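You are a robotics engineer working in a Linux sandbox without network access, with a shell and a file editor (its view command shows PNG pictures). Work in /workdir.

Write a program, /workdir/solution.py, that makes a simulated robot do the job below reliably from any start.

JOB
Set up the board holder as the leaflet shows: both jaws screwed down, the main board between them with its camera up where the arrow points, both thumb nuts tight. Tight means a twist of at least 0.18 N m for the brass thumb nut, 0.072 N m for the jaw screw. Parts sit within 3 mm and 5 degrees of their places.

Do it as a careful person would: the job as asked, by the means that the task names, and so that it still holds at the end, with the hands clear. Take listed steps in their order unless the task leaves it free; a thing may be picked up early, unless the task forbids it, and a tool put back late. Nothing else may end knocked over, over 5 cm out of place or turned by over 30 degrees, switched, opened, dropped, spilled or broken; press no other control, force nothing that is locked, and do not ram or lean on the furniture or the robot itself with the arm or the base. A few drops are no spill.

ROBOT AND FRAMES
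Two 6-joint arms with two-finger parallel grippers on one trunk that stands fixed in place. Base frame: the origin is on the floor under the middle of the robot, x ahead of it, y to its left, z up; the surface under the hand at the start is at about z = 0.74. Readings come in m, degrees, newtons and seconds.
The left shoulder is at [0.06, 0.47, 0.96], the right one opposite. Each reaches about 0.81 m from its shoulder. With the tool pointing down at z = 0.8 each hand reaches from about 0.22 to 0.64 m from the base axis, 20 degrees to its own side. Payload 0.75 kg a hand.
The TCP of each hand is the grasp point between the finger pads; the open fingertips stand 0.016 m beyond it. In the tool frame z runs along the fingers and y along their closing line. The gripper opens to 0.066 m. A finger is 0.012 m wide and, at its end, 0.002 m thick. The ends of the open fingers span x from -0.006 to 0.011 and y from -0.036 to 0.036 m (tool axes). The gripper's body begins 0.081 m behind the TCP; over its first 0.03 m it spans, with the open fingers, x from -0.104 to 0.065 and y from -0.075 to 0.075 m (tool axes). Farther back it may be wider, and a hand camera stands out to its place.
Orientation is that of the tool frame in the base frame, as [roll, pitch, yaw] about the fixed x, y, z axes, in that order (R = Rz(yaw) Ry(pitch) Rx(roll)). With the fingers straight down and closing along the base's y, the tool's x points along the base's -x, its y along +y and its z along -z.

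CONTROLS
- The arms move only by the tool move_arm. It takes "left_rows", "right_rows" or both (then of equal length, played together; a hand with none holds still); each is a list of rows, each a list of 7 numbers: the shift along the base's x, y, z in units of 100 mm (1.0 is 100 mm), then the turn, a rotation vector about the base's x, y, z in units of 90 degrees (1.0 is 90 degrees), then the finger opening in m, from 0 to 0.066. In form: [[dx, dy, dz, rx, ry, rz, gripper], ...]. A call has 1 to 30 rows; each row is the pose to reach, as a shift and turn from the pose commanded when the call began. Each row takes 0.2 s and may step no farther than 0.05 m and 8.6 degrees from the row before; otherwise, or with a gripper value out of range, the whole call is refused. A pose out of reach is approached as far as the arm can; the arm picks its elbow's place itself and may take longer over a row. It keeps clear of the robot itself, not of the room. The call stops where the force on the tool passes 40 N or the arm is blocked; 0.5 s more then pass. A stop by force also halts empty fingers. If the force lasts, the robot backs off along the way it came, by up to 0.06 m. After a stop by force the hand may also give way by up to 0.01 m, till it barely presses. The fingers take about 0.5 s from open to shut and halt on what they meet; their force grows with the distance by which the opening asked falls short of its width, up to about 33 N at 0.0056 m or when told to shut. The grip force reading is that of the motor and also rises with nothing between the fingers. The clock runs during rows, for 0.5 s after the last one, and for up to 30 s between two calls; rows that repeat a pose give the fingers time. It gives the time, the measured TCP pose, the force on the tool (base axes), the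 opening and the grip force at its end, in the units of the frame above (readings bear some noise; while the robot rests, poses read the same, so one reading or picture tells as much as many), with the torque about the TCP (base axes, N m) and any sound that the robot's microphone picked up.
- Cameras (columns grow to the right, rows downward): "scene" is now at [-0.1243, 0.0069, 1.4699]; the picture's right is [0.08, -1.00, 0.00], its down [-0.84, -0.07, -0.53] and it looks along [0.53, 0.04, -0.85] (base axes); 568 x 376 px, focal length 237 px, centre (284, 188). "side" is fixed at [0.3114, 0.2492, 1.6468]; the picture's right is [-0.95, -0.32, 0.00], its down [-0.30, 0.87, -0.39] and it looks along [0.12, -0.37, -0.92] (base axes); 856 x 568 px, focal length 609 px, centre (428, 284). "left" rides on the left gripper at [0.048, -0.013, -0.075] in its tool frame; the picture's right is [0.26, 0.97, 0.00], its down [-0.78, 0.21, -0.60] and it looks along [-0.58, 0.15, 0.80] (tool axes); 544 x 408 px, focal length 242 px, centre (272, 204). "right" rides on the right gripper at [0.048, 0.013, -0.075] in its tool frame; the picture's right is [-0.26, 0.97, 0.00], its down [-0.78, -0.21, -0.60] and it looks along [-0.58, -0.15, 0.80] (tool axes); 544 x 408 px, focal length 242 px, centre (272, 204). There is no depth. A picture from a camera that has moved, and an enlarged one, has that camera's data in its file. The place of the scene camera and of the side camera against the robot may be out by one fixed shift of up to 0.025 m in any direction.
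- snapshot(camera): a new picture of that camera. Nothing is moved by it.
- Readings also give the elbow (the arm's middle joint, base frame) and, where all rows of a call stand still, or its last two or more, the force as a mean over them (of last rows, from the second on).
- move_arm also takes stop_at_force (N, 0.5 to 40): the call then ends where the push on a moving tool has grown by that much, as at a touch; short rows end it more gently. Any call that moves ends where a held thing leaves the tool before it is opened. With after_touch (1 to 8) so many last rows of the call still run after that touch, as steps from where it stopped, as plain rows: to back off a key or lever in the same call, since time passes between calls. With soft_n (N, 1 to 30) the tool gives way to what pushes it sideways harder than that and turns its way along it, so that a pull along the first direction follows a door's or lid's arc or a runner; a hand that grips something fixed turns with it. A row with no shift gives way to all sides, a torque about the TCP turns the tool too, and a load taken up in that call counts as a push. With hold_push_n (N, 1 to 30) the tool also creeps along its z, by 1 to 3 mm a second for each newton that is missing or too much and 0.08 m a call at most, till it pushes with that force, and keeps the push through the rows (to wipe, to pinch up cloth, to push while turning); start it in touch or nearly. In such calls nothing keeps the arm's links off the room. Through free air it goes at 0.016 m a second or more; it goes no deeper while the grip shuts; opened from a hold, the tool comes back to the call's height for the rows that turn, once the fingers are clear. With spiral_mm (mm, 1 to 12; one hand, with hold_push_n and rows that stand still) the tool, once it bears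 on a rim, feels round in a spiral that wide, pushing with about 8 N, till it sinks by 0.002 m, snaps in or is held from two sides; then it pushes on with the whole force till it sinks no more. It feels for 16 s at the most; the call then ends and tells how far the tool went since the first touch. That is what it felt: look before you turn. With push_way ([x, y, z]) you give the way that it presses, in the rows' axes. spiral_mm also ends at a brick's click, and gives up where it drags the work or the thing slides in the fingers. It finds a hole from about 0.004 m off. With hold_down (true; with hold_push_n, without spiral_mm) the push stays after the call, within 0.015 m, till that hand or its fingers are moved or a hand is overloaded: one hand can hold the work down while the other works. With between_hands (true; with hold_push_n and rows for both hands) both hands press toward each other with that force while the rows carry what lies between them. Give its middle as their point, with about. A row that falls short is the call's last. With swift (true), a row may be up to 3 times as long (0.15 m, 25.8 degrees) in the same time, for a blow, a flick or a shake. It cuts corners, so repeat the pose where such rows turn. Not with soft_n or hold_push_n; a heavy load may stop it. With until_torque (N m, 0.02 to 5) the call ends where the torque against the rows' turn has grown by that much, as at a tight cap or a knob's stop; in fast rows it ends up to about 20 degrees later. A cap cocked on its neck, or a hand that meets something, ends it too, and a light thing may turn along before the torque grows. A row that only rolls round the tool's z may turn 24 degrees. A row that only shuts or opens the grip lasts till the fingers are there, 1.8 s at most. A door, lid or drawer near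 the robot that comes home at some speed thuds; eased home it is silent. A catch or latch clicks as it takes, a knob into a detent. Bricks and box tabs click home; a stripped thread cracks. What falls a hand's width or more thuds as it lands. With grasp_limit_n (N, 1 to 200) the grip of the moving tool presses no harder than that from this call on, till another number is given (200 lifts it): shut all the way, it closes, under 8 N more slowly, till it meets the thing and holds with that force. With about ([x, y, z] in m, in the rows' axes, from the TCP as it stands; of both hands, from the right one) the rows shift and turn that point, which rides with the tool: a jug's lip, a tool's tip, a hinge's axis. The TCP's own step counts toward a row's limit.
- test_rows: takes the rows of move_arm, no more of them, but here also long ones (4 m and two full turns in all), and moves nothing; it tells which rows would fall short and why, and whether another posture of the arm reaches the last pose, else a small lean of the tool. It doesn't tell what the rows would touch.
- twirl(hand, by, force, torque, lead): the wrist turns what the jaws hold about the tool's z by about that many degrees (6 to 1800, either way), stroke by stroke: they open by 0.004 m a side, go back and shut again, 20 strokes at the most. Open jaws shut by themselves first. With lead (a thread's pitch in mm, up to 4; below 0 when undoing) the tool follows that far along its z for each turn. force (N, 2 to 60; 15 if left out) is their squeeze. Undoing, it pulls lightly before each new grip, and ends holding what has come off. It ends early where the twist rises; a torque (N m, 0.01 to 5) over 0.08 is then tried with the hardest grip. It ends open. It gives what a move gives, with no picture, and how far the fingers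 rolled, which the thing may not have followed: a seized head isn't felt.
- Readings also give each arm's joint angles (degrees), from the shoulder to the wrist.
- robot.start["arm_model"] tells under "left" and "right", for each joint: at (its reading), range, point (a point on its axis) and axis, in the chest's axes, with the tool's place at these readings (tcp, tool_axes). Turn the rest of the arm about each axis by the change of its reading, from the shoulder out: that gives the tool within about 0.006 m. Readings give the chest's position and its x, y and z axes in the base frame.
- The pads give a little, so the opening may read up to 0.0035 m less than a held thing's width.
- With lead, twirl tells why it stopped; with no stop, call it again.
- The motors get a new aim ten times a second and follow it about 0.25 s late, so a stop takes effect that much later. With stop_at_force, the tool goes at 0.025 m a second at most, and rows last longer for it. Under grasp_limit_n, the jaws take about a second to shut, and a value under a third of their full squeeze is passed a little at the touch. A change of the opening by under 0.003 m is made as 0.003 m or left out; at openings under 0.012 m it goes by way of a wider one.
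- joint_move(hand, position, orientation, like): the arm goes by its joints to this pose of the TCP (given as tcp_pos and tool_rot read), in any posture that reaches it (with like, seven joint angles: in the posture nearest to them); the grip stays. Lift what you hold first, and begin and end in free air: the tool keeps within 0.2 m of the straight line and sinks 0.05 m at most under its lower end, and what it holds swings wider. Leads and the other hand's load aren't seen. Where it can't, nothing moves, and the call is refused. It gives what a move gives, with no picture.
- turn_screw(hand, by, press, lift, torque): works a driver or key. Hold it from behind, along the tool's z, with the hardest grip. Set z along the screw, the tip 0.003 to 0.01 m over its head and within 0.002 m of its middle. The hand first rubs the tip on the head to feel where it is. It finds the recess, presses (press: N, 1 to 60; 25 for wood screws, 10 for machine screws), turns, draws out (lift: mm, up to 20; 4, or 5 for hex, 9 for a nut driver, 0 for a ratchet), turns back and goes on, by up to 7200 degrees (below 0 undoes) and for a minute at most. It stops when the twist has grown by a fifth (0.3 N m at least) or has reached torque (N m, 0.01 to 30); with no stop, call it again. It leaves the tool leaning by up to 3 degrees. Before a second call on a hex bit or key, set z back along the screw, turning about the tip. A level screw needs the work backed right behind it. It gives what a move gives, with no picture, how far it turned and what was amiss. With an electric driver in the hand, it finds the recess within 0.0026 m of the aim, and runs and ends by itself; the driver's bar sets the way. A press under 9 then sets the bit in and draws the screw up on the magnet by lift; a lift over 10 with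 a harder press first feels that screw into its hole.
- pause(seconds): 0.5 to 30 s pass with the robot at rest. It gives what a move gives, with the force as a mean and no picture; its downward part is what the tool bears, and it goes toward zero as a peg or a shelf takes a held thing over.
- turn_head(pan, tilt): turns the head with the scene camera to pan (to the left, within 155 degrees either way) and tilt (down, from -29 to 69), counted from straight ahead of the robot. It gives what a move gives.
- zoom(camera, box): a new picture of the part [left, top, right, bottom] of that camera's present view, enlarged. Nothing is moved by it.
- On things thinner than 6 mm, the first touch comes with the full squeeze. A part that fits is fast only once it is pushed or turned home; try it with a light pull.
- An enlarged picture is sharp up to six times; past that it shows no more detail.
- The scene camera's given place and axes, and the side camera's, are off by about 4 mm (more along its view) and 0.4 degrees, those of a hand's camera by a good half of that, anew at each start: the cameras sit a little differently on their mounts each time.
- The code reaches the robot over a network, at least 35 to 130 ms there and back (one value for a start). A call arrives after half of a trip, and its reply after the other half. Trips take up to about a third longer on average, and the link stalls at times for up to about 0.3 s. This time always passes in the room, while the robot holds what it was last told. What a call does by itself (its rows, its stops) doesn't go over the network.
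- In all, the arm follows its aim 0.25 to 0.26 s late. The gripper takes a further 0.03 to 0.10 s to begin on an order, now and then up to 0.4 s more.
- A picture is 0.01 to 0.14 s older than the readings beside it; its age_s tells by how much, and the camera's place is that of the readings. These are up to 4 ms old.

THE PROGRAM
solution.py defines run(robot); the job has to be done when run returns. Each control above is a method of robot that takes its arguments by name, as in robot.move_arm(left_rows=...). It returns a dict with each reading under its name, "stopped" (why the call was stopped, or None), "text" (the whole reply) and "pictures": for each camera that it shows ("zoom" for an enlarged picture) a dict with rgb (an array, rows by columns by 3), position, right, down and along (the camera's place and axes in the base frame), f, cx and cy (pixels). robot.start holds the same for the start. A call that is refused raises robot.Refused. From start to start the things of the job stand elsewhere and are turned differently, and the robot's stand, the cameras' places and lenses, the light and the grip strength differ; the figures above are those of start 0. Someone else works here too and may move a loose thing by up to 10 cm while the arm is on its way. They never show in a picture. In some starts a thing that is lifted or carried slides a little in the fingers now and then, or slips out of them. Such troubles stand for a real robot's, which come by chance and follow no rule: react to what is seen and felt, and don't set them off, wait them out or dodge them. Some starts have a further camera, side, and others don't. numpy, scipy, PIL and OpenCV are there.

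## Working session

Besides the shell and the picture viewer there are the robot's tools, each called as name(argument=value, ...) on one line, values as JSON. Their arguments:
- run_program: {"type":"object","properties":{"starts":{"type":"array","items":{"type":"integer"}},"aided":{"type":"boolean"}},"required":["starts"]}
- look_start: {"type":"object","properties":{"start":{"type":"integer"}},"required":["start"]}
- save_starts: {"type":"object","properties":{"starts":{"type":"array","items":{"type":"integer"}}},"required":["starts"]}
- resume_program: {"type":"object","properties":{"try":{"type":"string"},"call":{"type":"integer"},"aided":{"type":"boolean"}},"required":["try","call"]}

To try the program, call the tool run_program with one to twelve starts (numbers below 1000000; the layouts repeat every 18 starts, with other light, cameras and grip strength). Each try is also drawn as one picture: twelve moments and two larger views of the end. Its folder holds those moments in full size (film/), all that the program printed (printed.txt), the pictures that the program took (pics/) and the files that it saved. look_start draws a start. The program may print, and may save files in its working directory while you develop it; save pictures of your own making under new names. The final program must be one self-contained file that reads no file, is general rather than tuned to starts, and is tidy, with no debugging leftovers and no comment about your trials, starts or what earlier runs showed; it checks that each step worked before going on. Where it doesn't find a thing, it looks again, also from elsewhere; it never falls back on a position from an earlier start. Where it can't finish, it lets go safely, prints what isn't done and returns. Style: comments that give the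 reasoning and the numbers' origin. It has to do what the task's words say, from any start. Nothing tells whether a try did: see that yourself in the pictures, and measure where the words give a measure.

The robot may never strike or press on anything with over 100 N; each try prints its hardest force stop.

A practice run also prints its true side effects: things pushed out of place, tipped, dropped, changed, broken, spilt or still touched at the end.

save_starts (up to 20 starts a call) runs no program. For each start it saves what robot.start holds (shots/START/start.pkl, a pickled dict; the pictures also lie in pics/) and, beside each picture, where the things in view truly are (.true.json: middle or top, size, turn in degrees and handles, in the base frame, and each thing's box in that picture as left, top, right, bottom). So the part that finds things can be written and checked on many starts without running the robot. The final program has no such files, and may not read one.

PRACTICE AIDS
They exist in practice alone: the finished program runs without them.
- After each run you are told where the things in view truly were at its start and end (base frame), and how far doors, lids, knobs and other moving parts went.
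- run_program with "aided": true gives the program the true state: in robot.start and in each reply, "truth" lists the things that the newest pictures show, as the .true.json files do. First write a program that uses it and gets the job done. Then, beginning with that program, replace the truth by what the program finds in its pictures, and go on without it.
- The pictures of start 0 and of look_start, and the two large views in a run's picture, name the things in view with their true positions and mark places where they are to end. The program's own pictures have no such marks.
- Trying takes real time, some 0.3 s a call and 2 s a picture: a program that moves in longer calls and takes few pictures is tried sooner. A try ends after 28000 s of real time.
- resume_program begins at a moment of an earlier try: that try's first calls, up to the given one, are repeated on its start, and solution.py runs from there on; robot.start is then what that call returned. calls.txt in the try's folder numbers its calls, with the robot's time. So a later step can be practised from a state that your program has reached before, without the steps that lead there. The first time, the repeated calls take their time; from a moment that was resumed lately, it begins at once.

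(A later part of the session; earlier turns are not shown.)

```bash
cd /workdir; cat src/h_hands.py
```

```text
# ----------------------------------------------------------------------------------------------
# Handling: taking a part, setting it into its seat, and turning it
# ----------------------------------------------------------------------------------------------

LEVEL = (0.006, 0.006)   # radians by which a part that stands flat may seem to tilt


class Hands(Planner):
    def check(self, arm, reply=None):
        if arm.held and arm.width < arm.gripped - min(4, arm.gripped / 2):
            arm.held = None
            raise Trouble("it slipped out of the fingers")
        if reply and reply["stopped"]:
            raise Trouble("the %s arm was stopped: %s" % (arm.side, reply["stopped"]))

    def rise(self, arm):
        """Straight up to the carrying height, or by the shoulder alone at the end of the reach."""
        low = min([lowest(gripper(round(arm.width)), arm.pose)]
                  + [lowest(thing.shape.solids, thing.pose) for thing in [arm.held] if thing])
        lack = TABLE + CARRY - low
        if lack > 8 and arm.outline(lifted(arm.pose, lack)) is not None:
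            self.check(arm, arm.go(lifted(arm.pose, lack / 4), lifted(arm.pose, lack)))
        elif lack > 8:
            self.check(arm, arm.drive([arm.q - np.eye(6)[1] * lack / 700 * k for k in (0.3, 1)]))

    def travel(self, arm, T, grip=None):
        """Over to T, coming down on it from the carrying height."""
        for other in self.arms:
            if other is not arm:
                self.park(other)
        self.rise(arm)
        low = min([lowest(gripper(round(arm.width)), T)]
                  + [lowest(thing.shape.solids, T @ arm.hold) for thing in [arm.held] if thing])
        over = lifted(T, max(0.0, TABLE + CARRY - low))
        over = over if arm.outline(over) is not None else lifted(T, max(0.0, TABLE + STUD_TOP + 5 - low))
        arm.parked = False
        self.check(arm, arm.drive(self.route(arm, over) + [arm.joints(P) for P in between(over, T, 20)], grip))

    def park(self, arm):
        """Beside the mat, out of the head's view and of the other arm's way."""
        if not arm.parked:
            self.rise(arm)
            self.check(arm, arm.drive(self.route(arm, frame(posture(0, 0), (300, arm.sign * 400, 980)))))
            arm.parked = True

    def find_fingers(self, arm, view, reach):
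        """The fingers' outline tells where the hand's camera truly sits against them."""
        view.blockers, tool = [], inv(arm.eye)
        seen = fit(view, fingers_shape(arm.width), tool, reach, (tool, spread(2.5, rad(0.3))))
        self.note("eye", seen.share, gap(inv(seen.pose), arm.eye)[:3])
        if seen.share > 0.85:
            arm.eye = inv(seen.pose)

    def outlooks(self, arm, point, distance, swings):
        """Poses from which the hand's camera sees a point, one for each swing round it that is in reach."""
        bearing, probe, found = np.arctan2(*(point - arm.shoulder)[1::-1]), Thing(HOLDER, None), []
        for swing in swings:
            # The fingers hide the middle of the picture, so the point is put a little under it.
            axes = [posture(bearing + swing, lean) for lean in rad([10, 20, 30, 40])]
            poses = [frame(R, point - R @ (arm.eye[:3, 3] + distance * unit([-0.42, arm.sign * 0.08, 0.9]))) for R in axes]
            costs = [self.effort(arm, T, OPEN, probe) + 99 * (self.room(shift(25) @ T, OPEN)[1] < 19) for T in poses]
            found += [poses[np.argmin(costs)]] * bool(min(costs) < 20)
        return found

    def calibrate(self, arm):
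        """Looks at the holder from three sides, from so far off that no error can bring a knock."""
        good = 0
        for T in self.outlooks(arm, carry(self.holder.pose, UP * PLATE), 220, rad([0, 35, -35, 70, -70])):
            if good < 3:
                self.travel(arm, T, OPEN)
                good += self.register(self.picture(arm), 15 if good else 60)
        if not good:
            raise Trouble("the %s hand's camera doesn't make out the holder" % arm.side)
        arm.calibrated = True

    def spot(self, arm, thing, mm):
        """Finds a loose part in the hand's picture, within so many mm of where it should be."""
        mounted = thing.base in [self.holder, *self.fitted]
        base = thing if mounted else thing.base or thing   # a screw in its block is found by the block
        if mounted:
            self.register(self.picture(arm))
            mm = 1.0 if thing.base in self.fitted else mm
        view = self.picture(arm, thing.middle, 2 * base.shape.solids[0].radius + 4 * mm + 20)
        tilt = (0.06, 0.06) if base.shape is BOARD or mounted else LEVEL
        if base.shape is SCREW and tilt_of(base.pose) > 1:
            seen = self.silhouette(view, base, 2 * mm + 3)
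            seen.place = max(aliases(SCREW, seen.place), key=lambda pose: np.trace(inv(pose) @ base.pose))
        elif base.shape is SCREW:   # it stands in a jaw's hole
            seen = self.gauge(arm, base, base.pose, (0.6, 0.6, 1.0), 0.02, False)
        else:
            seen = self.match(view, base, (mm, mm, mm if mounted else min(mm, 1.5)), (*tilt, mm / 60), 4 * mm * (mm > 3))
        self.note("spot", seen.share, gap(seen.place, base.pose), view=view, things=[(base, seen.place)])
        if seen.good:
            self.relocate(base, seen.place)
        if not seen.good or base is not thing and self.match(view, thing, 0.4, (0.03, 0.03, 0.001)).share < 0.5:
            if not (mounted and seen.share > 0.35):   # a poor fit, yet something is there
                thing.base = None
            raise Trouble("it isn't where it was")

    def inspect(self, arm, view):
        """Finds how the part sits in the fingers. It can slide and swing between the pads only."""
        thing, pads = arm.held, arm.pose @ shift(*TIP - UP * 2)
        loose = (1.5, 0.4, 1.5), (0.02, 0.06, 0.03), pads
        seen = self.match(view, thing, *loose[:2], axes=pads)
        if seen.share < 0.8:
            slides = [frame(exp([0, swing, 0]), (x, 0, z)) for swing in rad(np.arange(-36, 37, 9))
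                      for x, z in ((0, 0), (4, 0), (-4, 0), (0, 4))]
            seen = self.recognise(view, thing, [pads @ slide @ inv(pads) @ thing.pose for slide in slides], *loose)
        self.note("held", seen.share, seen.count, gap(seen.place, thing.pose), view=view, things=[(thing, seen.place)])
        if seen.good:
            arm.hold = inv(arm.pose) @ seen.place
            arm.update()
        return seen.good

    def close_up(self, arm):
        return self.picture(arm, arm.held.middle, 3 * arm.held.shape.solids[0].radius + 20)

    def lower(self, arm, point, goal, depth, slack, expected=1.0):
        """Feels down with a point of the tool, which is to meet the goal within the slack, till it
        is so deep under it (True) or is held up (False). Each step that it doesn't follow adds
        about 1.4 N. Higher than a touch is expected, the shoulder's play is the likelier cause."""
        def off():
            return carry(arm.pose, point) - goal

        idle = astray = 0
        while off()[2] > -depth:
            high = off()[2]
            miss = off()[:2] - arm.levers(point)[1] * max(high, 0)
            wait = norm(miss) > slack + 0.3 * max(0, high - 1.5) and high > -1.2
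            if idle > (2 if high < expected else 6) or wait and astray > 3 and high < expected:
                return False
            wait &= astray <= 3
            aside = -0.6 * miss / max(1.0, norm(miss) / (1.5 if high < expected else 5)) * (norm(miss) > 0.7 * slack)
            self.check(arm, arm.step(point, -1.3 * (not wait), aside))
            self.note("  step", wait, miss, high)
            astray = astray + 1 if wait else 0
            idle = 0 if high - off()[2] > 0.4 else idle + (not wait)
        return True

    def back_off(self, arm, point, height):
        """Takes the push away and lifts a point of the tool to this height."""
        for count in range(6):
            lack = height - carry(arm.pose, point)[2]
            if lack > 1:
                if not count:
                    arm.ease()
                self.check(arm, arm.step(point, min(lack, 5)))

    def approach(self, arm, thing, grasp):
        """Hovers over a part and looks at it and its close neighbours. Tells whether the plan holds."""
        planned = thing.pose @ grasp.pose
        self.travel(arm, lifted(planned, 45), grasp.opening)
        self.spot(arm, thing, 6)
        for other in self.loose:
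            if other not in (thing, thing.base) and not other.base and clearance(
                    other.shape.solids, other.pose, thing.shape.solids, thing.pose) < 15:
                seen = self.match(self.picture(arm), other, (4, 4, 1.5), (*LEVEL, 0.07))
                self.note("neighbour", seen.share, gap(seen.place, other.pose))
                self.relocate(other, seen.place if seen.good else other.pose)
        T = thing.pose @ grasp.pose
        return norm(gap(T, planned)[3:]) < rad(12) and self.effort(arm, T, grasp.opening, thing) < np.inf

    def pick(self, arm, thing, grasp):
        """Takes a part and lifts it. Tells whether it could be seen how it sits in the fingers."""
        def at(z):
            return lifted(thing.pose @ grasp.pose, z)

        self.check(arm, arm.go(at(30), at(15)))
        self.spot(arm, thing, 1.5)
        self.check(arm, arm.go(at(9)))
        goal = carry(at(0), TIP)
        if thing.shape is BOARD or tilt_of(thing.pose) > 1:   # so low that the tips have to touch down
            self.lower(arm, TIP, goal, 0.8, 1.0)
        else:
            self.lower(arm, TIP, goal, -0.6, 1.0, -1)
            self.back_off(arm, TIP, goal[2] - 1.5)
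        if carry(arm.pose, TIP)[2] > goal[2] + 4:
            raise Trouble("the fingers don't get down to it")
        miss = inv(arm.pose) @ at(0)
        arm.pinch(0)
        self.note("grip", gap(miss, np.eye(4)), arm.width, arm.squeeze)
        if not -4 < arm.width - grasp.width < 2.5:
            arm.pinch(grasp.opening)
            raise Trouble("the fingers didn't get hold of it")
        # Closing centres the part between the pads and squares it up to them.
        arm.held, arm.gripped, arm.opening, thing.base = thing, arm.width, grasp.opening, None
        arm.hold = shift(*(carry(miss, TIP) - TIP) * (1, 0, 1)) @ inv(grasp.pose)
        arm.update()
        self.check(arm, arm.go(*(lifted(arm.pose, z) for z in (3, 7, 12, 18, 25, 34))))
        if self.inspect(arm, self.close_up(arm)):
            return True
        self.rise(arm)   # against another background
        return self.inspect(arm, self.close_up(arm))

    def let_go(self, arm):
        arm.ease()
        arm.pinch(arm.opening)
        arm.held = None
        arm.go(lifted(arm.pose, 6), lifted(arm.pose, 25))

    def put(self, arm, seat):
        """Sets the held part into its seat; it stays in the fingers. The joints jitter by about
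        1 mm, more than the holes' clearance, so the part is touched down and slid till it drops in."""
        thing = arm.held
        _, chosen, pose = self.way_in(arm, seat)
        mouth = carry(pose, seat.point) + UP * seat.entry

        def at(*heights):
            cost, _, pose = self.way_in(arm, seat, [chosen])
            if cost == np.inf:
                raise Trouble("it can't be set down as it sits in the fingers")
            return [shift(*(mouth - carry(pose, seat.point) + UP * z)) @ pose @ inv(arm.hold) for z in heights]

        def off():
            return carry(thing.pose, seat.point) - mouth

        def height():
            return off()[2]

        def look(anew=False):
            if anew or thing.shape is not SCREW:
                self.register(self.picture(arm))
            view = self.picture(arm, mouth + UP * 9, 70) if thing.shape is SCREW else self.close_up(arm)
            self.inspect(arm, view)
            if seat.guide.shape is JAW:   # the hole is the jaw's, and the jaw can shift on its stud
                seen = self.match(view, seat.guide, 0.7, (*LEVEL, 0.02))
                self.note("guide", seen.share, gap(seen.place, seat.guide.pose))
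                mouth[:] = carry(seen.place if seen.good else seat.guide.pose, (HOLE_X - JAW_X, 0, JAW_HIGH))

        def point():
            return carry(arm.hold, seat.point)

        def sink(around):
            """Down the stud or the hole, centred anew wherever it sticks. A screw that hasn't gone in
            by its own width would topple when let go."""
            mouth[:] += around
            for again in range(3):
                if height() > 10 - seat.entry + seat.slack or again:
                    arm.ease()
                    self.check(arm, arm.go(*at(*np.arange(height() - 1, 6 - seat.entry, -5),
                                               min(height() - 0.5, seat.slack + 4 - seat.entry))))
                self.lower(arm, point(), mouth, seat.entry - seat.slack + 2.5 * (not seat.slack), 1.0, 2 - seat.entry)
                self.note("down", off(), seat.entry)
                if height() < seat.slack + 2 - seat.entry:
                    return True
            return thing.shape is not SCREW

        self.travel(arm, *at(20))
        if seat.guide is None:
            self.check(arm, arm.go(*at(12, 6)))
            self.lower(arm, point(), mouth, 8, 5, 2.5)
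            return
        look(True)
        self.check(arm, arm.go(*at(14, 9)))
        caught = min(2.8, seat.entry - 1.5)   # deeper than any chamfer or error of sight
        slack = 0.6 if thing.shape is SCREW else 0.9
        for attempt in range(12):
            look(attempt % 3 == 0)
            if norm(gap(*at(0), arm.pose)[3:]) > rad(3):   # it has swung between the pads
                self.check(arm, arm.go(*at(14, 12, 9)))
                look(True)
            # Where the first tries miss, the sight may be out: the later ones spiral round the mouth.
            around = exp(UP * 2.4 * attempt)[0] * slack * np.sqrt(max(0, attempt - 2))
            self.lower(arm, point(), mouth + around, caught, slack)
            self.note("stop", off())
            look()
            self.note("caught?", off())
            if height() < -1:
                self.lower(arm, point(), mouth + around, caught, slack)
            if height() < -caught and sink(around):
                return
            self.back_off(arm, point(), mouth[2] + 6)
        raise Trouble("it doesn't go in")

    def gauge(self, arm, thing, pose, mm, turn, anew=True):
        """Looks at a part on the holder that should be at about this pose."""
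        if anew:
            self.register(self.picture(arm))
        view = self.picture(arm, carry(pose, thing.shape.solids[0].middle), 3 * thing.shape.solids[0].radius + 20)
        guesses = [lifted(pose, z) for z in (0, -1.5, 1.5, 3, 5, 8)]
        # A short search as well, since a wide one can be drawn off by the rails' bright edges.
        seen = max((self.recognise(view, thing, guesses, np.minimum(mm, most), turn) for most in (0.7, 9)), key=Fit.worth)
        self.note("gauge", seen.share, gap(seen.place, pose), view=view, things=[(thing, seen.place)])
        return seen

    def ready(self, arm):
        if not arm.calibrated:
            self.calibrate(arm)


class Turning:
    """Runs a screw or a thumb nut down its thread by strokes of the fingers, and tightens it."""

    def __init__(self, hands, thing):
        self.hands, self.thing, self.nut = hands, thing, thing.shape is NUT
        self.pitch, self.width, self.opening = (1.0, 2 * NUT_R, 39) if self.nut else (0.8, 2 * HEAD_R, 21)   # M6, M5
        self.home, self.axis = TABLE + DECK + (0.4 if self.nut else -SHANK), shift(*thing.pose[:2, 3])
        self.arm, self.lean, self.first, self.last = hands.sweep(thing, *self.span(self.home), self.opening)

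    @property
    def left(self):
        """How far it still has to go down."""
        return self.thing.pose[2, 3] - self.home

    def span(self, z):
        """From the fingertips' height up to the top of what they hold, for the part at z."""
        if self.nut:
            return z + 7, z + NUT_HIGH
        return max(z + SHANK - 2.5, TABLE + DECK + 0.2), z + SHANK + HEAD

    def at(self, heading, z=0.0):
        return shift(z=z) @ self.axis @ pinch_pose(0, 0, *self.span(self.thing.pose[2, 3]), heading, self.lean)

    def measure(self, anew=True):
        seen = self.hands.gauge(self.arm, self.thing, self.thing.pose, (0.25, 0.25, 1.0), (0.01, 0.01, 0.001), anew)
        if seen.good:
            self.thing.pose = lifted(self.axis, max(self.home, seen.place[2, 3]))
        return seen

    def recess(self):
        """The look of the screw's cross, as a pattern to compare with another."""
        seen = self.measure(False)
        x, y = np.meshgrid(*[np.arange(-2.75, 2.8, 0.25)] * 2)
        P = seen.place[:3, 3] + np.stack([x, y, 0 * x + SHANK + HEAD - 0.3], -1)
        light = np.log(seen.view.colour(seen.view.pixel(carry(inv(seen.view.camera), P))).sum(-1) + 60)
        detail = (cv2.GaussianBlur(light, (0, 0), 1.0) - cv2.GaussianBlur(light, (0, 0), 4.0))[np.hypot(x, y) < 2.3]
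        return unit(detail - detail.mean()) * seen.good

    def holds(self):
        """The pads give by 1.2 to 1.8 mm on a good hold."""
        return -2.0 < self.arm.width - self.width < 0.5

    def swing(self, poses):
        """Turns till the twist grows by a little over the task's, and tells whether it did."""
        return "torque" in (self.arm.follow(poses, pressing=True, until_torque=0.23)["stopped"] or "")

    def slip(self, poses):
        """Turns all the way, however the pads slip."""
        return not self.arm.follow(poses, pressing=True)["stopped"]

    def wrench(self, poses):
        """Turns step by step, reading the twist at rest, and tells whether it rose to 0.3 N m: the
        task's 0.18, the joints' friction (0.06) and twice the reading's noise (0.03)."""
        most = 0.0
        for pose in poses:
            if most < 0.36 and self.slip([pose]):
                most = max(most, self.arm.twist)
        self.hands.note("twist", most)
        return most > 0.3

    def stroke(self, first, last, turn, slack):
        """One grip and turn. Tells how far the fingers went with a good hold, and what the turn found."""
        hands, arm = self.hands, self.arm
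        goal, touching = carry(self.at(first), TIP), not self.nut and self.left < 2.2
        # Once little of the screw's head is left to hold, the tips go down on the jaw.
        hands.lower(arm, TIP, goal, *((-0.6, slack) if touching else (-1.0, slack, -1)))
        hands.back_off(arm, TIP, goal[2] - 1)   # any lower, the fingers would foul a jaw's brackets
        miss = carry(inv(flat(*carry(self.at(first), TIP), first)), carry(arm.pose, TIP))   #dbg
        arm.pinch(0)
        # It follows the thread, 1 mm ahead, which keeps a light push on it.
        before, angles = arm.pose, np.linspace(0, first - last, int(deg(first - last) / 7.5) + 2)[1:]
        found = self.holds() and turn([self.at(first - a, -1 - self.pitch * a / 2 / np.pi) for a in angles])
        turned, held = wrap(yaw_of(before @ inv(arm.pose)) - 1.5) + 1.5, self.holds()
        hands.note("stroke", turn == self.wrench or slack < 1, deg(turned), miss, arm.width, arm.twist, found and turn != self.slip and "torque")
        self.thing.pose = lifted(self.thing.pose, -min(self.left, self.pitch * turned / 2 / np.pi))
        arm.ease()
        arm.pinch(self.opening)
        back = np.linspace(first - turned, first, int(abs(deg(turned)) / 7.5) + 2)
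        hands.check(arm, arm.follow([self.at(heading, 4.5 + self.nut) for heading in back]))
        return turned * held, found and held

    def run_down(self):
        """Long strokes, with a look about once a turn, till it is seen or felt to be down. They end
        well short of the nut's seat, since a stop on torque comes up to 20 degrees late."""
        since, lowest_yet, idle, enough = 0.0, self.left, 0, 1.3 if self.nut else 0.1
        for _ in range(90):
            if self.left < enough and self.nut:
                return
            turned, stopped = self.stroke(self.first, self.last, *((self.swing, 2.2) if self.nut else (self.slip, 1.3)))
            stopped &= self.nut
            since += turned
            if since > rad(300) or stopped or not turned or self.left < enough:
                if self.measure().good and self.left < enough + min(0.3 + 0.4 * stopped + 0.2 * idle, 1.1):
                    return
                idle = 0 if self.left < lowest_yet - 0.3 else idle + 1
                since, lowest_yet = 0.0, lowest_yet if idle else self.left
                if idle > 7:
                    break
        raise Trouble("it doesn't run down its thread")

    def nut_tight(self):
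        """The pads slip on the knurl till they meet a rib, one in 30 degrees; then the wrist feels
        the twist. It has to be felt in three strokes."""
        firm = 0
        for _ in range(24):
            firm += self.stroke(self.first, self.last, self.wrench, 2.0)[1]
            if firm == 3:
                return True
        return False

    def screw_tight(self):
        """The screw's twist is too small to feel, but the pads slip on its head only at about 0.1 N m.
        It is tight when its cross stays put under short, well aimed strokes; seven of them make up
        for a poor hold in some."""
        middle, half = (self.first + self.last) / 2, min(rad(20), (self.first - self.last) / 2)
        self.hands.check(self.arm, self.arm.follow(
            [self.at(heading, 4.5) for heading in np.linspace(self.first, middle + half, 12)]))
        firm, cross = 0, self.recess()
        for _ in range(30):
            turned, _ = self.stroke(middle + half, middle - half, self.slip, 0.8)
            before, cross = cross, self.recess()
            firm += turned > half and before @ cross > 0.75
            self.hands.note("cross", before @ cross)
            if firm == 7:
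                return True
        return False

    def tighten(self):
        self.hands.ready(self.arm)
        self.arm.opening = self.opening
        for heading in (self.last, self.first):   # looks from both ends set the arm's model right
            self.hands.travel(self.arm, self.at(heading, 22), self.opening)
            self.measure()
        self.arm.go(self.at(self.first, 10), self.at(self.first, 6))
        self.run_down()
        if not (self.nut_tight() if self.nut else self.screw_tight()):
            raise Trouble("it can't be felt to be tight")
        self.arm.go(lifted(self.arm.pose, 6), lifted(self.arm.pose, 22))
        if self.measure().good and self.left > 1.3:
            raise Trouble("it is stuck short of its seat")
```

```bash
cd /workdir; cat src/g_plan.py src/c_parts.py
```

```text
# ----------------------------------------------------------------------------------------------
# Planning: which arm takes a part how, so that both ends of its way are in reach and clear
# ----------------------------------------------------------------------------------------------

CARRY = 60.0   # parts travel this high: just over the studs, so that one that slips out falls little
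TRUNK = 180.0, 805.0   # test_rows: the robot keeps its grippers ahead of this x, less so above this z
HEADINGS = rad(np.arange(-180, 180, 15))
LEANS = rad([0, 10, 20, 28, 35, 41, 47, -15, -28, -36, -43])


def pinch_pose(x, y, low, high, heading, lean):
    """The tool pose with the fingers' lowest corner at the height low, and with the middle of what
    they cover from there up to high at x, y."""
    R = posture(0, lean)
    root, tip = finger_corners(1, 0, -10), finger_corners(1, 0, TIP[2])
    path = np.array([root[0], tip[0], tip[1], root[1]]) @ R.T
    edge = np.vstack([np.linspace(a, b, 50) for a, b in zip(path, path[1:])])
    bottom = edge[:, 2].min()
    covered = edge[edge[:, 2] < bottom + 0.7 * (high - low), 0]
    return flat(x, y, low, heading) @ frame(R, (-(covered.min() + covered.max()) / 2, 0, -bottom))


class Grasp:
    """The tool's pose on a part, the part's width there, the opening to come in with, and a cost."""

    def __init__(self, pose, width, opening, cost=0.0):
        self.pose, self.width, self.opening, self.cost = pose, width, opening, cost


@functools.lru_cache(None)
def grasps(shape):
    quarters = [(k * np.pi / 2, k % 2) for k in range(4)]
    if shape is JAW:
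        # By its upper half, to stay over the rails. Reach is gained by taking it off its middle.
        ways = [(0, 0)] + [(lean, back) for lean in [*LEANS[1:], *rad([51, 55])] for back in (0, 10, 18, 24)]
        return [Grasp(flat(0, 0, 0, heading) @ pinch_pose(-back * np.sign(lean), 0, 6, JAW_HIGH, 0, lean),
                      60 - 2 * odd, OPEN, (back / 20) ** 4 + back / 40 - 0.3 * odd)
                for heading, odd in quarters for lean, back in ways]
    if shape is BOARD:   # by its camera block, since the sheet is too thin to pinch off the mat
        return [Grasp(pinch_pose(30, 0, 1, 4.2, heading, lean), 16, 26 - 2 * odd, 0.8 * odd + (lean / 0.6) ** 2)
                for heading, odd in quarters for lean in LEANS]
    if shape is NUT:
        return [Grasp(pinch_pose(0, 0, 5, NUT_HIGH, 0, lean), 2 * NUT_R, 40) for lean in LEANS]
    ways = [Grasp(frame(posture(0, lean), UP * (SHANK + 1.5)) @ shift(*UP * 4 - TIP), 2 * HEAD_R, 19) for lean in LEANS]
    # One that lies has to be taken at a slant, from behind its head, if it is to be set upright. The
    # other holds, by the head or by the shank, only serve to lay it down where that can be done.
    laid = lying(0, 0, 0)
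    for along, radius, leans in ((SHANK + 1.5, HEAD_R, (0, 20, 34, 38, 42, 46)), (7, SHANK_R, (-15, 0, 15))):
        for heading, lean in [(np.pi, lean) for lean in leans] + [(0, lean) for lean in leans if lean < 30]:
            pose = pinch_pose(carry(laid, UP * along)[0], 0, TABLE + 0.2, TABLE + 2 * radius, heading, rad(lean))
            ways.append(Grasp(inv(laid) @ pose, 2 * radius, 2 * radius + 10, 1.0 * (lean < 30)))
    return ways


def aliases(shape, pose):
    """The poses that a round part might as well be said to have."""
    if shape not in (NUT, SCREW):
        return [pose]
    if tilt_of(pose) < 0.5:
        return [flat(*pose[:3, 3], heading) for heading in HEADINGS]
    axis = pose[:3, 2]
    level = unit(np.cross(UP, axis))
    return [frame(np.c_[np.cross(k * level, axis), k * level, axis], pose[:3, 3]) for k in (1, -1)]


class Seat:
    """Where a part is to go. Its point meets the mouth of the seat so far (entry) over its final
    pose. The mouth belongs to the guide; a seat on the mat has none. A screw may be let go well inside
    its hole: it slides down the rest (slack) by itself."""

    def __init__(self, shape, pose, guide=None, entry=0.0, point=(0, 0, 0), cost=0.0):
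        self.pose, self.guide, self.entry, self.point, self.cost = pose, guide, entry, np.array(point, float), cost
        self.slack = 6.0 if shape is SCREW and guide else 0.0
        self.poses = aliases(shape, lifted(pose, self.slack))


class Planner(Surveyor):
    mishaps = ()   # the arm and the pose of each failed try at the present step

    def room(self, T, opening, but=None):
        """How near the fingers, and how near the rest of the gripper, come to anything."""
        solids = gripper(round(opening))
        fingers, body = solids[0:3:2], solids[1:4:2] + solids[4:]
        tips = lowest(fingers, T)
        near, far = 6.0 if tips > TABLE - 0.5 else 0.0, min(20.0, lowest(body, T) - TABLE)
        for thing in self.things:
            if thing is not but and far > 0:
                beside = [s for s in thing.shape.solids if carry(thing.pose, s.points)[:, 2].max() > tips + 0.5]
                near = clearance(fingers, T, beside, thing.pose, near)
                far = clearance(body, T, thing.shape.solids, thing.pose, far)
        return near, far

    def effort(self, arm, T, opening, thing, quick=False):
        """What it costs to work at T: strain, lean, a grazing view of the fingertips, a posture
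        that has failed here before, and little room."""
        cost = arm.strain(arm.outline(T))
        if cost < np.inf:
            sight = deg(np.arcsin(unit(carry(T, arm.eye[:3, 3]) - carry(T, TIP))[2]))
            cost += 0.2 * arm.strain(arm.outline(lifted(T, CARRY))) + (1 + T[2, 2]) * 4 + short(sight, 40, 16)
            if thing.shape is SCREW and carry(T, TIP)[2] > TABLE + 12:
                # Seen from straight above, its head hides its tip; seen side on, its swing doesn't show.
                cost += short(90 - sight, 22, 6) + short(sight, 20, 3)
            cost += sum(2.5 for failed, F in self.mishaps if failed is arm and norm((F - T)[:2, 3]) < 60
                        and np.trace(F[:3, :3].T @ T[:3, :3]) > 1 + 2 * np.cos(rad(25)))
            x, _, z = carry(inv(arm.mount) @ T, np.vstack([solid.points for solid in gripper(round(opening))])).T
            ahead = (x - TRUNK[0] + np.maximum(z - TRUNK[1], 0) / 2).min()
            cost += np.inf if ahead < 0 else short(ahead, 30, 10)
        if cost < np.inf and not quick:
            near, far = self.room(T, opening, thing)
            near = 6.0 if thing.shape is BOARD else near   # these fingers stay within its outline
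            cost += np.inf if near < 0.7 or far < 3 else short(near, 5, 2) + short(far, 16, 5)
        return cost

    def cheapest(self, arm, grasp, thing, poses, extras=0.0, quick=False):
        """The least cost of having a part at one of these poses in this grasp, and which pose that is."""
        extras, best = np.broadcast_to(extras, len(poses)), (np.inf, 0)
        rough = extras + [self.effort(arm, pose @ grasp.pose, grasp.opening, thing, True) for pose in poses]
        for k in np.argsort(rough):
            if rough[k] >= best[0]:
                break
            cost = rough[k] if quick else extras[k] + self.effort(arm, poses[k] @ grasp.pose, grasp.opening, thing)
            best = min(best, (cost, k))
        return best

    def options(self, thing, poses, among=None, quick=False):
        """That for each arm and grasp that can have the part there."""
        ways = {key: self.cheapest(*key, thing, poses, quick=quick)
                for key in among or [(arm, grasp) for arm in self.arms for grasp in grasps(thing.shape)]}
        return {key: way for key, way in ways.items() if way[0] < np.inf}

    @staticmethod
    def pair(take, put):
        """The cheapest way from one table of options to another: cost, arm, grasp and alias."""
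        return min([(take[key][0] + put[key][0] + key[1].cost, *key, take[key][1]) for key in take if key in put],
                   key=lambda way: way[0], default=(np.inf, None, None, 0))

    def way_in(self, arm, seat, among=None):
        """The best way to seat the part as it sits in the fingers: its cost, the seat's pose that it
        goes by, and the part's. That may tilt a little, since the part can swing between the pads
        and rights itself once it is let go; on the mat a screw may even be left to topple."""
        thing, ways = arm.held, []
        step = rad((2.0, 4.0, 7.0, 30.0)[2 * (seat.guide is None) + (thing.shape is SCREW)])
        for pose in among or seat.poses:
            for k in range(-3, 4):
                tilted = swung(pose, (pose @ inv(arm.hold))[:3, 1] * k * step, carry(pose, seat.point))
                rise = 0.0 if seat.guide else TABLE - lowest(thing.shape.solids, tilted)
                ways.append((2.0 * k * k, pose, lifted(tilted, rise)))
        extras, poses, tilted = zip(*ways)
        cost, k = self.cheapest(arm, Grasp(inv(arm.hold), arm.width, arm.opening), thing, tilted, extras)
        return cost, poses[k], lifted(tilted[k], -seat.slack)

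    def spots(self, thing):
        """Places on the mat with room for a part, those first that lie between the arms."""
        radius, found = thing.shape.solids[0].radius, []
        mat = cv2.erode(self.chart.mat, disc(max(radius + 5, 30)))
        solids = [(s, inv(other.pose)) for other in self.things if other is not thing for s in other.shape.solids]
        for xy in corners(np.arange(250, 620, 10), np.arange(-260, 261, 10), (TABLE + 2,)):
            free = min(s.distance(carry(back, xy)) for s, back in solids) - radius
            if mat[Chart.cells(xy[:2])] and free > 0:
                found.append((norm(xy[:2] - (400, 0)) - 8 * min(free, 30), xy[:2]))
        spots = []
        for _, xy in sorted(found, key=lambda entry: entry[0]):
            if all(norm(xy - other) > 42 for other in spots):
                spots.append(xy)
        return spots[:18]

    def halts(self, thing):
        """Seats at which a part may be put down to be taken anew, by the other hand if need be."""
        shape, seats = thing.shape, []
        for x, y in self.spots(thing):
            for yaw in (0,) if shape is NUT else HEADINGS[::2]:
                pose = lying(x, y, yaw) if shape is SCREW else flat(x, y, TABLE, yaw)
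                free = min(clearance(shape.solids[:1], pose, other.shape.solids, other.pose, 25)
                           for other in self.things if other is not thing)
                seats += [Seat(shape, pose, cost=3 + 2 * (shape is SCREW) + short(free, 25, 12))] * bool(free > 8)
        for jaw in self.fitted if shape is SCREW else ():
            if jaw.shape is JAW and not self.screw_in(jaw, thing):
                seats.append(self.hole(jaw, 3))
        return seats

    def screw_in(self, jaw, but=None):
        mouth = carry(jaw.pose, (HOLE_X - JAW_X, 0, JAW_HIGH))
        return any(thing.shape is SCREW and thing is not but and norm(thing.middle - mouth) < 12 for thing in self.things)

    def hole(self, jaw, cost=0.0):
        """A screw slides down its hole till its tip is 0.8 into the plate."""
        x = np.sign((inv(self.holder.pose) @ jaw.pose)[0, 3]) * HOLE_X
        return Seat(SCREW, self.holder.pose @ shift(x, 0, PLATE - 0.8), jaw, JAW_HIGH + 0.8, cost=cost)

    def plan(self, things, seat):
        """The part to take and the first leg of its way to the seat: arm, grasp, alias and seat."""
        ways = []
        for thing in things:
            take, put = self.options(thing, aliases(thing.shape, thing.pose)), self.options(thing, seat.poses)
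            cost, *leg = self.pair(take, put)
            ways.append((cost, thing, *leg, seat, take, put))
        for _, thing, *_, take, put in list(ways) if min(way[0] for way in ways) > 7 else ():
            def through(halt, quick):
                there = self.options(thing, halt.poses, {**take, **put}, quick)
                cost, *leg = self.pair(take, there)
                return cost + halt.cost + min(self.pair(there, put)[0], 60), thing, *leg, halt   # 60: by a further halt
            halts = sorted(self.halts(thing), key=lambda halt: through(halt, True)[0])
            for count, halt in enumerate(halts):   # the quick costs are the least that the full ones can be
                if count > 40 or through(halt, True)[0] >= min(way[0] for way in ways):
                    break
                ways.append(through(halt, False))
        best = min(ways, key=lambda way: way[0])
        if best[0] == np.inf:
            raise Trouble("no hand can take it there")
        self.note("plan", best[0], best[2].side, best[3].width, best[5] is seat)
        return best[1:6]

    def sweep(self, thing, low, high, opening):
        """The arm, lean and falling headings for turning a part: half a turn if the arm allows it.
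        A leaning hand has to swing round the part, which makes for shorter strokes."""
        ways, headings = [], rad(np.arange(350, -190, -10))
        for arm in self.arms:
            for lean in LEANS:
                poses = [pinch_pose(*thing.pose[:2, 3], low, high, heading, lean) for heading in headings[:36]]
                costs = np.array([self.effort(arm, T, opening, thing) for T in poses] * 2)
                rolls = np.array([arm.outline(T)[5] if cost < np.inf else 0 for T, cost in zip(poses, costs)] * 2)
                for first in range(36):
                    for last in range(first + 3, first + 19):
                        run = slice(first, last + 1)
                        if np.abs(np.diff(rolls[run])).max() < 1:
                            cost = (costs[run].mean() + costs[run].max()) / 2 + 30 / (last - first)
                            ways.append((cost, arm, lean, headings[first], headings[last]))
        best = min(ways, key=lambda way: way[0])
        if best[0] == np.inf:
            raise Trouble("no hand can turn it")
        self.note("sweep", best[0], best[1].side, deg(best[2:]))
        return best[1:]

    def route(self, arm, T):
        """Joint angles from here to T, with the shoulder raised on the way as far as is needed."""
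        def room(q):
            hand = arm.truly(q)[0]
            loads = [(gripper(round(arm.grip if arm.held is None else arm.width)), hand)]
            loads += [(arm.held.shape.solids, hand @ arm.hold)] if arm.held else []
            return min([lowest(solids, pose) - TABLE for solids, pose in loads]
                       + [clearance(solids, pose, thing.shape.solids, thing.pose)
                          for solids, pose in loads for thing in self.things if thing is not arm.held])

        start, end = arm.q, arm.joints(T)
        need = min(13.0, room(start) - 3, room(end) - 3)
        along = np.linspace(0, 1, int(np.max(deg(np.abs(end - start)) / (4, 4, 4, 7, 7, 7))) + 3)[1:]
        along = (along + (1 - np.cos(np.pi * along)) / 2) / 2   # gently off and gently to rest
        for lift in rad([0, 4, 8, 14, 22, 32]):
            path = start + np.outer(along, end - start)
            path[:, 1] -= lift * np.sin(np.pi * along) ** 2 / np.maximum(np.sin(np.pi * along), 1e-9) ** 1.3
            if all(room(q) >= need for q in path):
                return list(path)
        raise Trouble("the %s arm finds no free way" % arm.side)

    def note(self, *words, **more):
        pass
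# ----------------------------------------------------------------------------------------------
# The parts and the gripper, measured in close-ups. Each part stands on its own z = 0.
# ----------------------------------------------------------------------------------------------

TABLE = 740.0                  # height of the bench, from the task
PLATE, JAW_HIGH = 13.8, 12.0   # top of the holder's plate; thickness of a jaw
STUD_X, STUD_TOP, HOLE_X = 60.0, 41.0, 88.0
JAW_X = 69.0                   # a seated jaw's middle; its holes lie 9 inward and 19 outward of that
DECK = PLATE + JAW_HIGH        # what the board, the nuts and the screws' heads come to lie on
BRACKET = 4.0                  # height of the jaws' brackets
NUT_R, NUT_HIGH, NUT_START = 14.0, 13.0, 33.0   # it slides down its stud that far before it bites
SHANK, HEAD, SHANK_R, HEAD_R = 18.0, 4.0, 2.5, 4.5
BLOCK_HIGH, BLOCK_X, BLOCK_SEAT = 16.0, 18.0, 4.4   # the screws' tips stand that high in their block
REST_HIGH = 11.0               # a white block that the board may lie on or lean against
TIP = np.array([2.5, 0.0, 16.0])   # midway between the fingertips, in the tool frame


def holder_shape():
    """The bolted base, with x along its arrow."""
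    s = Shape("holder")
    s.solids.append(Solid(corners((-104, 104), (-45, 45), (0, PLATE))))
    for k in (1, -1):
        side, end = np.array([0, k, 0]), np.array([k, 0, 0])
        # The plate's far edge counts only from over 33 degrees up; lower, the rail hides it.
        for y, z, *edge in ((44.9, PLATE, side, DARK, unit(UP + 0.65 * side), side),
                            (44.9, 0, side - UP, DARK, side), (36.65, 17.8, side, LIGHT),
                            (32.4, 17.8, -side, LIGHT, UP, -side)):
            s.line((-97, k * y, z), (97, k * y, z), *edge, n=50)
        for y0, y1 in ((-45, -14), (14, 45)):
            s.line((k * 103.9, y0, PLATE), (k * 103.9, y1, PLATE), end, DARK, UP, end)
            s.line((k * 103.9, y0, 0), (k * 103.9, y1, 0), end - UP, DARK, end)
        s.solids.append(Solid(corners((-100, 100), (k * 32, k * 36.6), (PLATE, 17.8))))
        s.circle(k * HOLE_X, 0, PLATE, 2.72, DARK)
        s.post(k * STUD_X, 0, 3, PLATE + 2, STUD_TOP - 2, LIGHT, 8)
        s.circle(k * STUD_X, 0, STUD_TOP, 2, ANY, 10)
        s.box(sorted((k * 103, k * 126)), (-12, 12), (0, 3), DARK, crease=None, foot=False, inset=2)
        s.circle(k * 116, 0, 6.4, 4.55, LIGHT)
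    s.patch([(-13.6, -4.6), (0, -4.6), (0, -11), (13.85, 0), (0, 11), (0, 4.6), (-13.6, 4.6)], 14.1, WARM)
    s.patch([(82, -44.5), (98.7, -40.9), (82, -37.3)], 14.1, WARM)
    return s


def jaw_shape():
    """A jaw, with x from its brackets toward its screw hole."""
    s = Shape("jaw", 1.5)
    s.box((-29, 29), (-30, 30), (0, JAW_HIGH), BLUE)
    s.circle(STUD_X - JAW_X, 0, JAW_HIGH, 3.5, DARK, 20)
    s.circle(HOLE_X - JAW_X, 0, JAW_HIGH, 2.9, DARK, 20)
    for k in (1, -1):
        s.solids.append(Solid(corners((-26.5, -15), (k * 15.5, k * 27), (JAW_HIGH, JAW_HIGH + BRACKET))))
    return s


def board_shape():
    """The main board, with x toward its camera: the sheet, two shields, camera, chip and socket."""
    s = Shape("board", 1.5)
    s.box((-50, 50), (-22, 22), (0, 1), GREEN, crease=None, inset=3)
    for xs, ys, top, kind in (((-30, -8), (-16, 16), 2.4, BARE), ((-4, 14), (-1, 17), 2.4, BARE),
                              ((22, 38), (-8, 8), 4.2, DARK), ((-3, 9), (-17, -6), 1.8, DARK),
                              ((-41, -35), (-12, 12), 1.5, DARK)):
        s.box(xs, ys, (1, top), kind, crease=None, foot=kind == DARK)
    return s


def nut_shape():
    s = Shape("thumb nut", rough=0.5)
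    # The knurl's ribs reach the full radius; the rims average 0.42 less.
    s.rim(NUT_HIGH, NUT_R - 0.42, 1, WARM, ANY, 56)
    s.rim(0, NUT_R - 0.42, -1, WARM, None, 56)
    s.post(0, 0, NUT_R - 0.1, 0, NUT_HIGH, WARM, 6)
    s.circle(0, 0, NUT_HIGH, 3.28, ANY, 12)
    return s


def screw_shape():
    """A screw, standing on its tip. Bright steel mirrors its surroundings, so any edge counts."""
    s = Shape("screw", rough=0.15)
    s.post(0, 0, SHANK_R, 0.5, SHANK, ANY, 16)
    s.post(0, 0, HEAD_R, SHANK, SHANK + HEAD - 1, ANY, 3)
    s.rim(SHANK, HEAD_R, -1, ANY, None, 20)
    s.circle(0, 0, SHANK + HEAD - 1, HEAD_R, ANY, 20)   # the foot of the chamfer
    s.circle(0, 0, SHANK + HEAD, 3.65, ANY, 20)         # the flat top, round the recess
    s.circle(0, 0, SHANK + HEAD, 2.87, ANY, 20)
    s.rim(0.3, SHANK_R - 0.2, -1, ANY, None, 12)
    return s


def block_shape():
    s = Shape("block", 1.5)
    s.box((-35, 35), (-14, 14), (0, BLOCK_HIGH), LIGHT, foot=False)
    return s


def finger_corners(k, opening, z):
    """Section of a finger at z, down to 26 behind its tip. The pads toe in by 5.8 degrees."""
    t = (TIP[2] - z) / 26
    xs, ys = (-2.5 - 9.45 * t, 7.5 + 4.65 * t), opening / 2 + np.array([-0.2 + 2.65 * t, 1.5 + 12.55 * t])
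    return np.array([[xs[i], k * ys[j], z] for i, j in ((0, 0), (1, 0), (1, 1), (0, 1))])


def fingers_shape(opening):
    s = Shape()
    for k in (1, -1):
        tip, root = finger_corners(k, opening, TIP[2]), finger_corners(k, opening, -10)
        faces = unit(np.cross(np.roll(tip, -1, 0) - tip, root - tip))
        faces *= np.sign(((tip - np.r_[tip, root].mean(0)) * faces).sum(1))[:, None]
        for i in range(4):
            a, b = faces[i], faces[i - 1]
            s.line(tip[i], root[i], a + b, DARK, a, b, n=24)
            s.line(tip[i], root[i], a + b, DARK, b, a, n=24)
            s.line(tip[i], tip[(i + 1) % 4], UP + a, DARK, a, UP, n=3 if i % 2 else 10)
        s.solids.append(Solid(np.r_[tip, root]))
    return s


@functools.lru_cache(None)
def gripper(opening):
    """Fingers with their roots, rail, motor and the two camera housings, in the tool frame."""
    solids = []
    for k in (1, -1):
        ys = k * (opening / 2 + np.array([4.5, 26.5]))
        solids.append(Solid(np.r_[finger_corners(k, opening, TIP[2]), finger_corners(k, opening, -28)]))
        solids.append(Solid(np.r_[finger_corners(k, opening, -26), corners((-28, 24), ys, (-36, -50)),
                                  corners((-20, 20), ys, (-72,))]))
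    return solids + [Solid(corners(*box)) for box in (
        ((-24, 24), (-75, 75), (-98, -72)), ((-32, 32), (-30, 30), (-200, -98)),
        ((45, 65), (-24, 24), (-90, -68)), ((-104, -50), (-24, 24), (-125, -81)))]


HOLDER, JAW, BOARD, NUT, SCREW, BLOCK = (make() for make in (
    holder_shape, jaw_shape, board_shape, nut_shape, screw_shape, block_shape))
```

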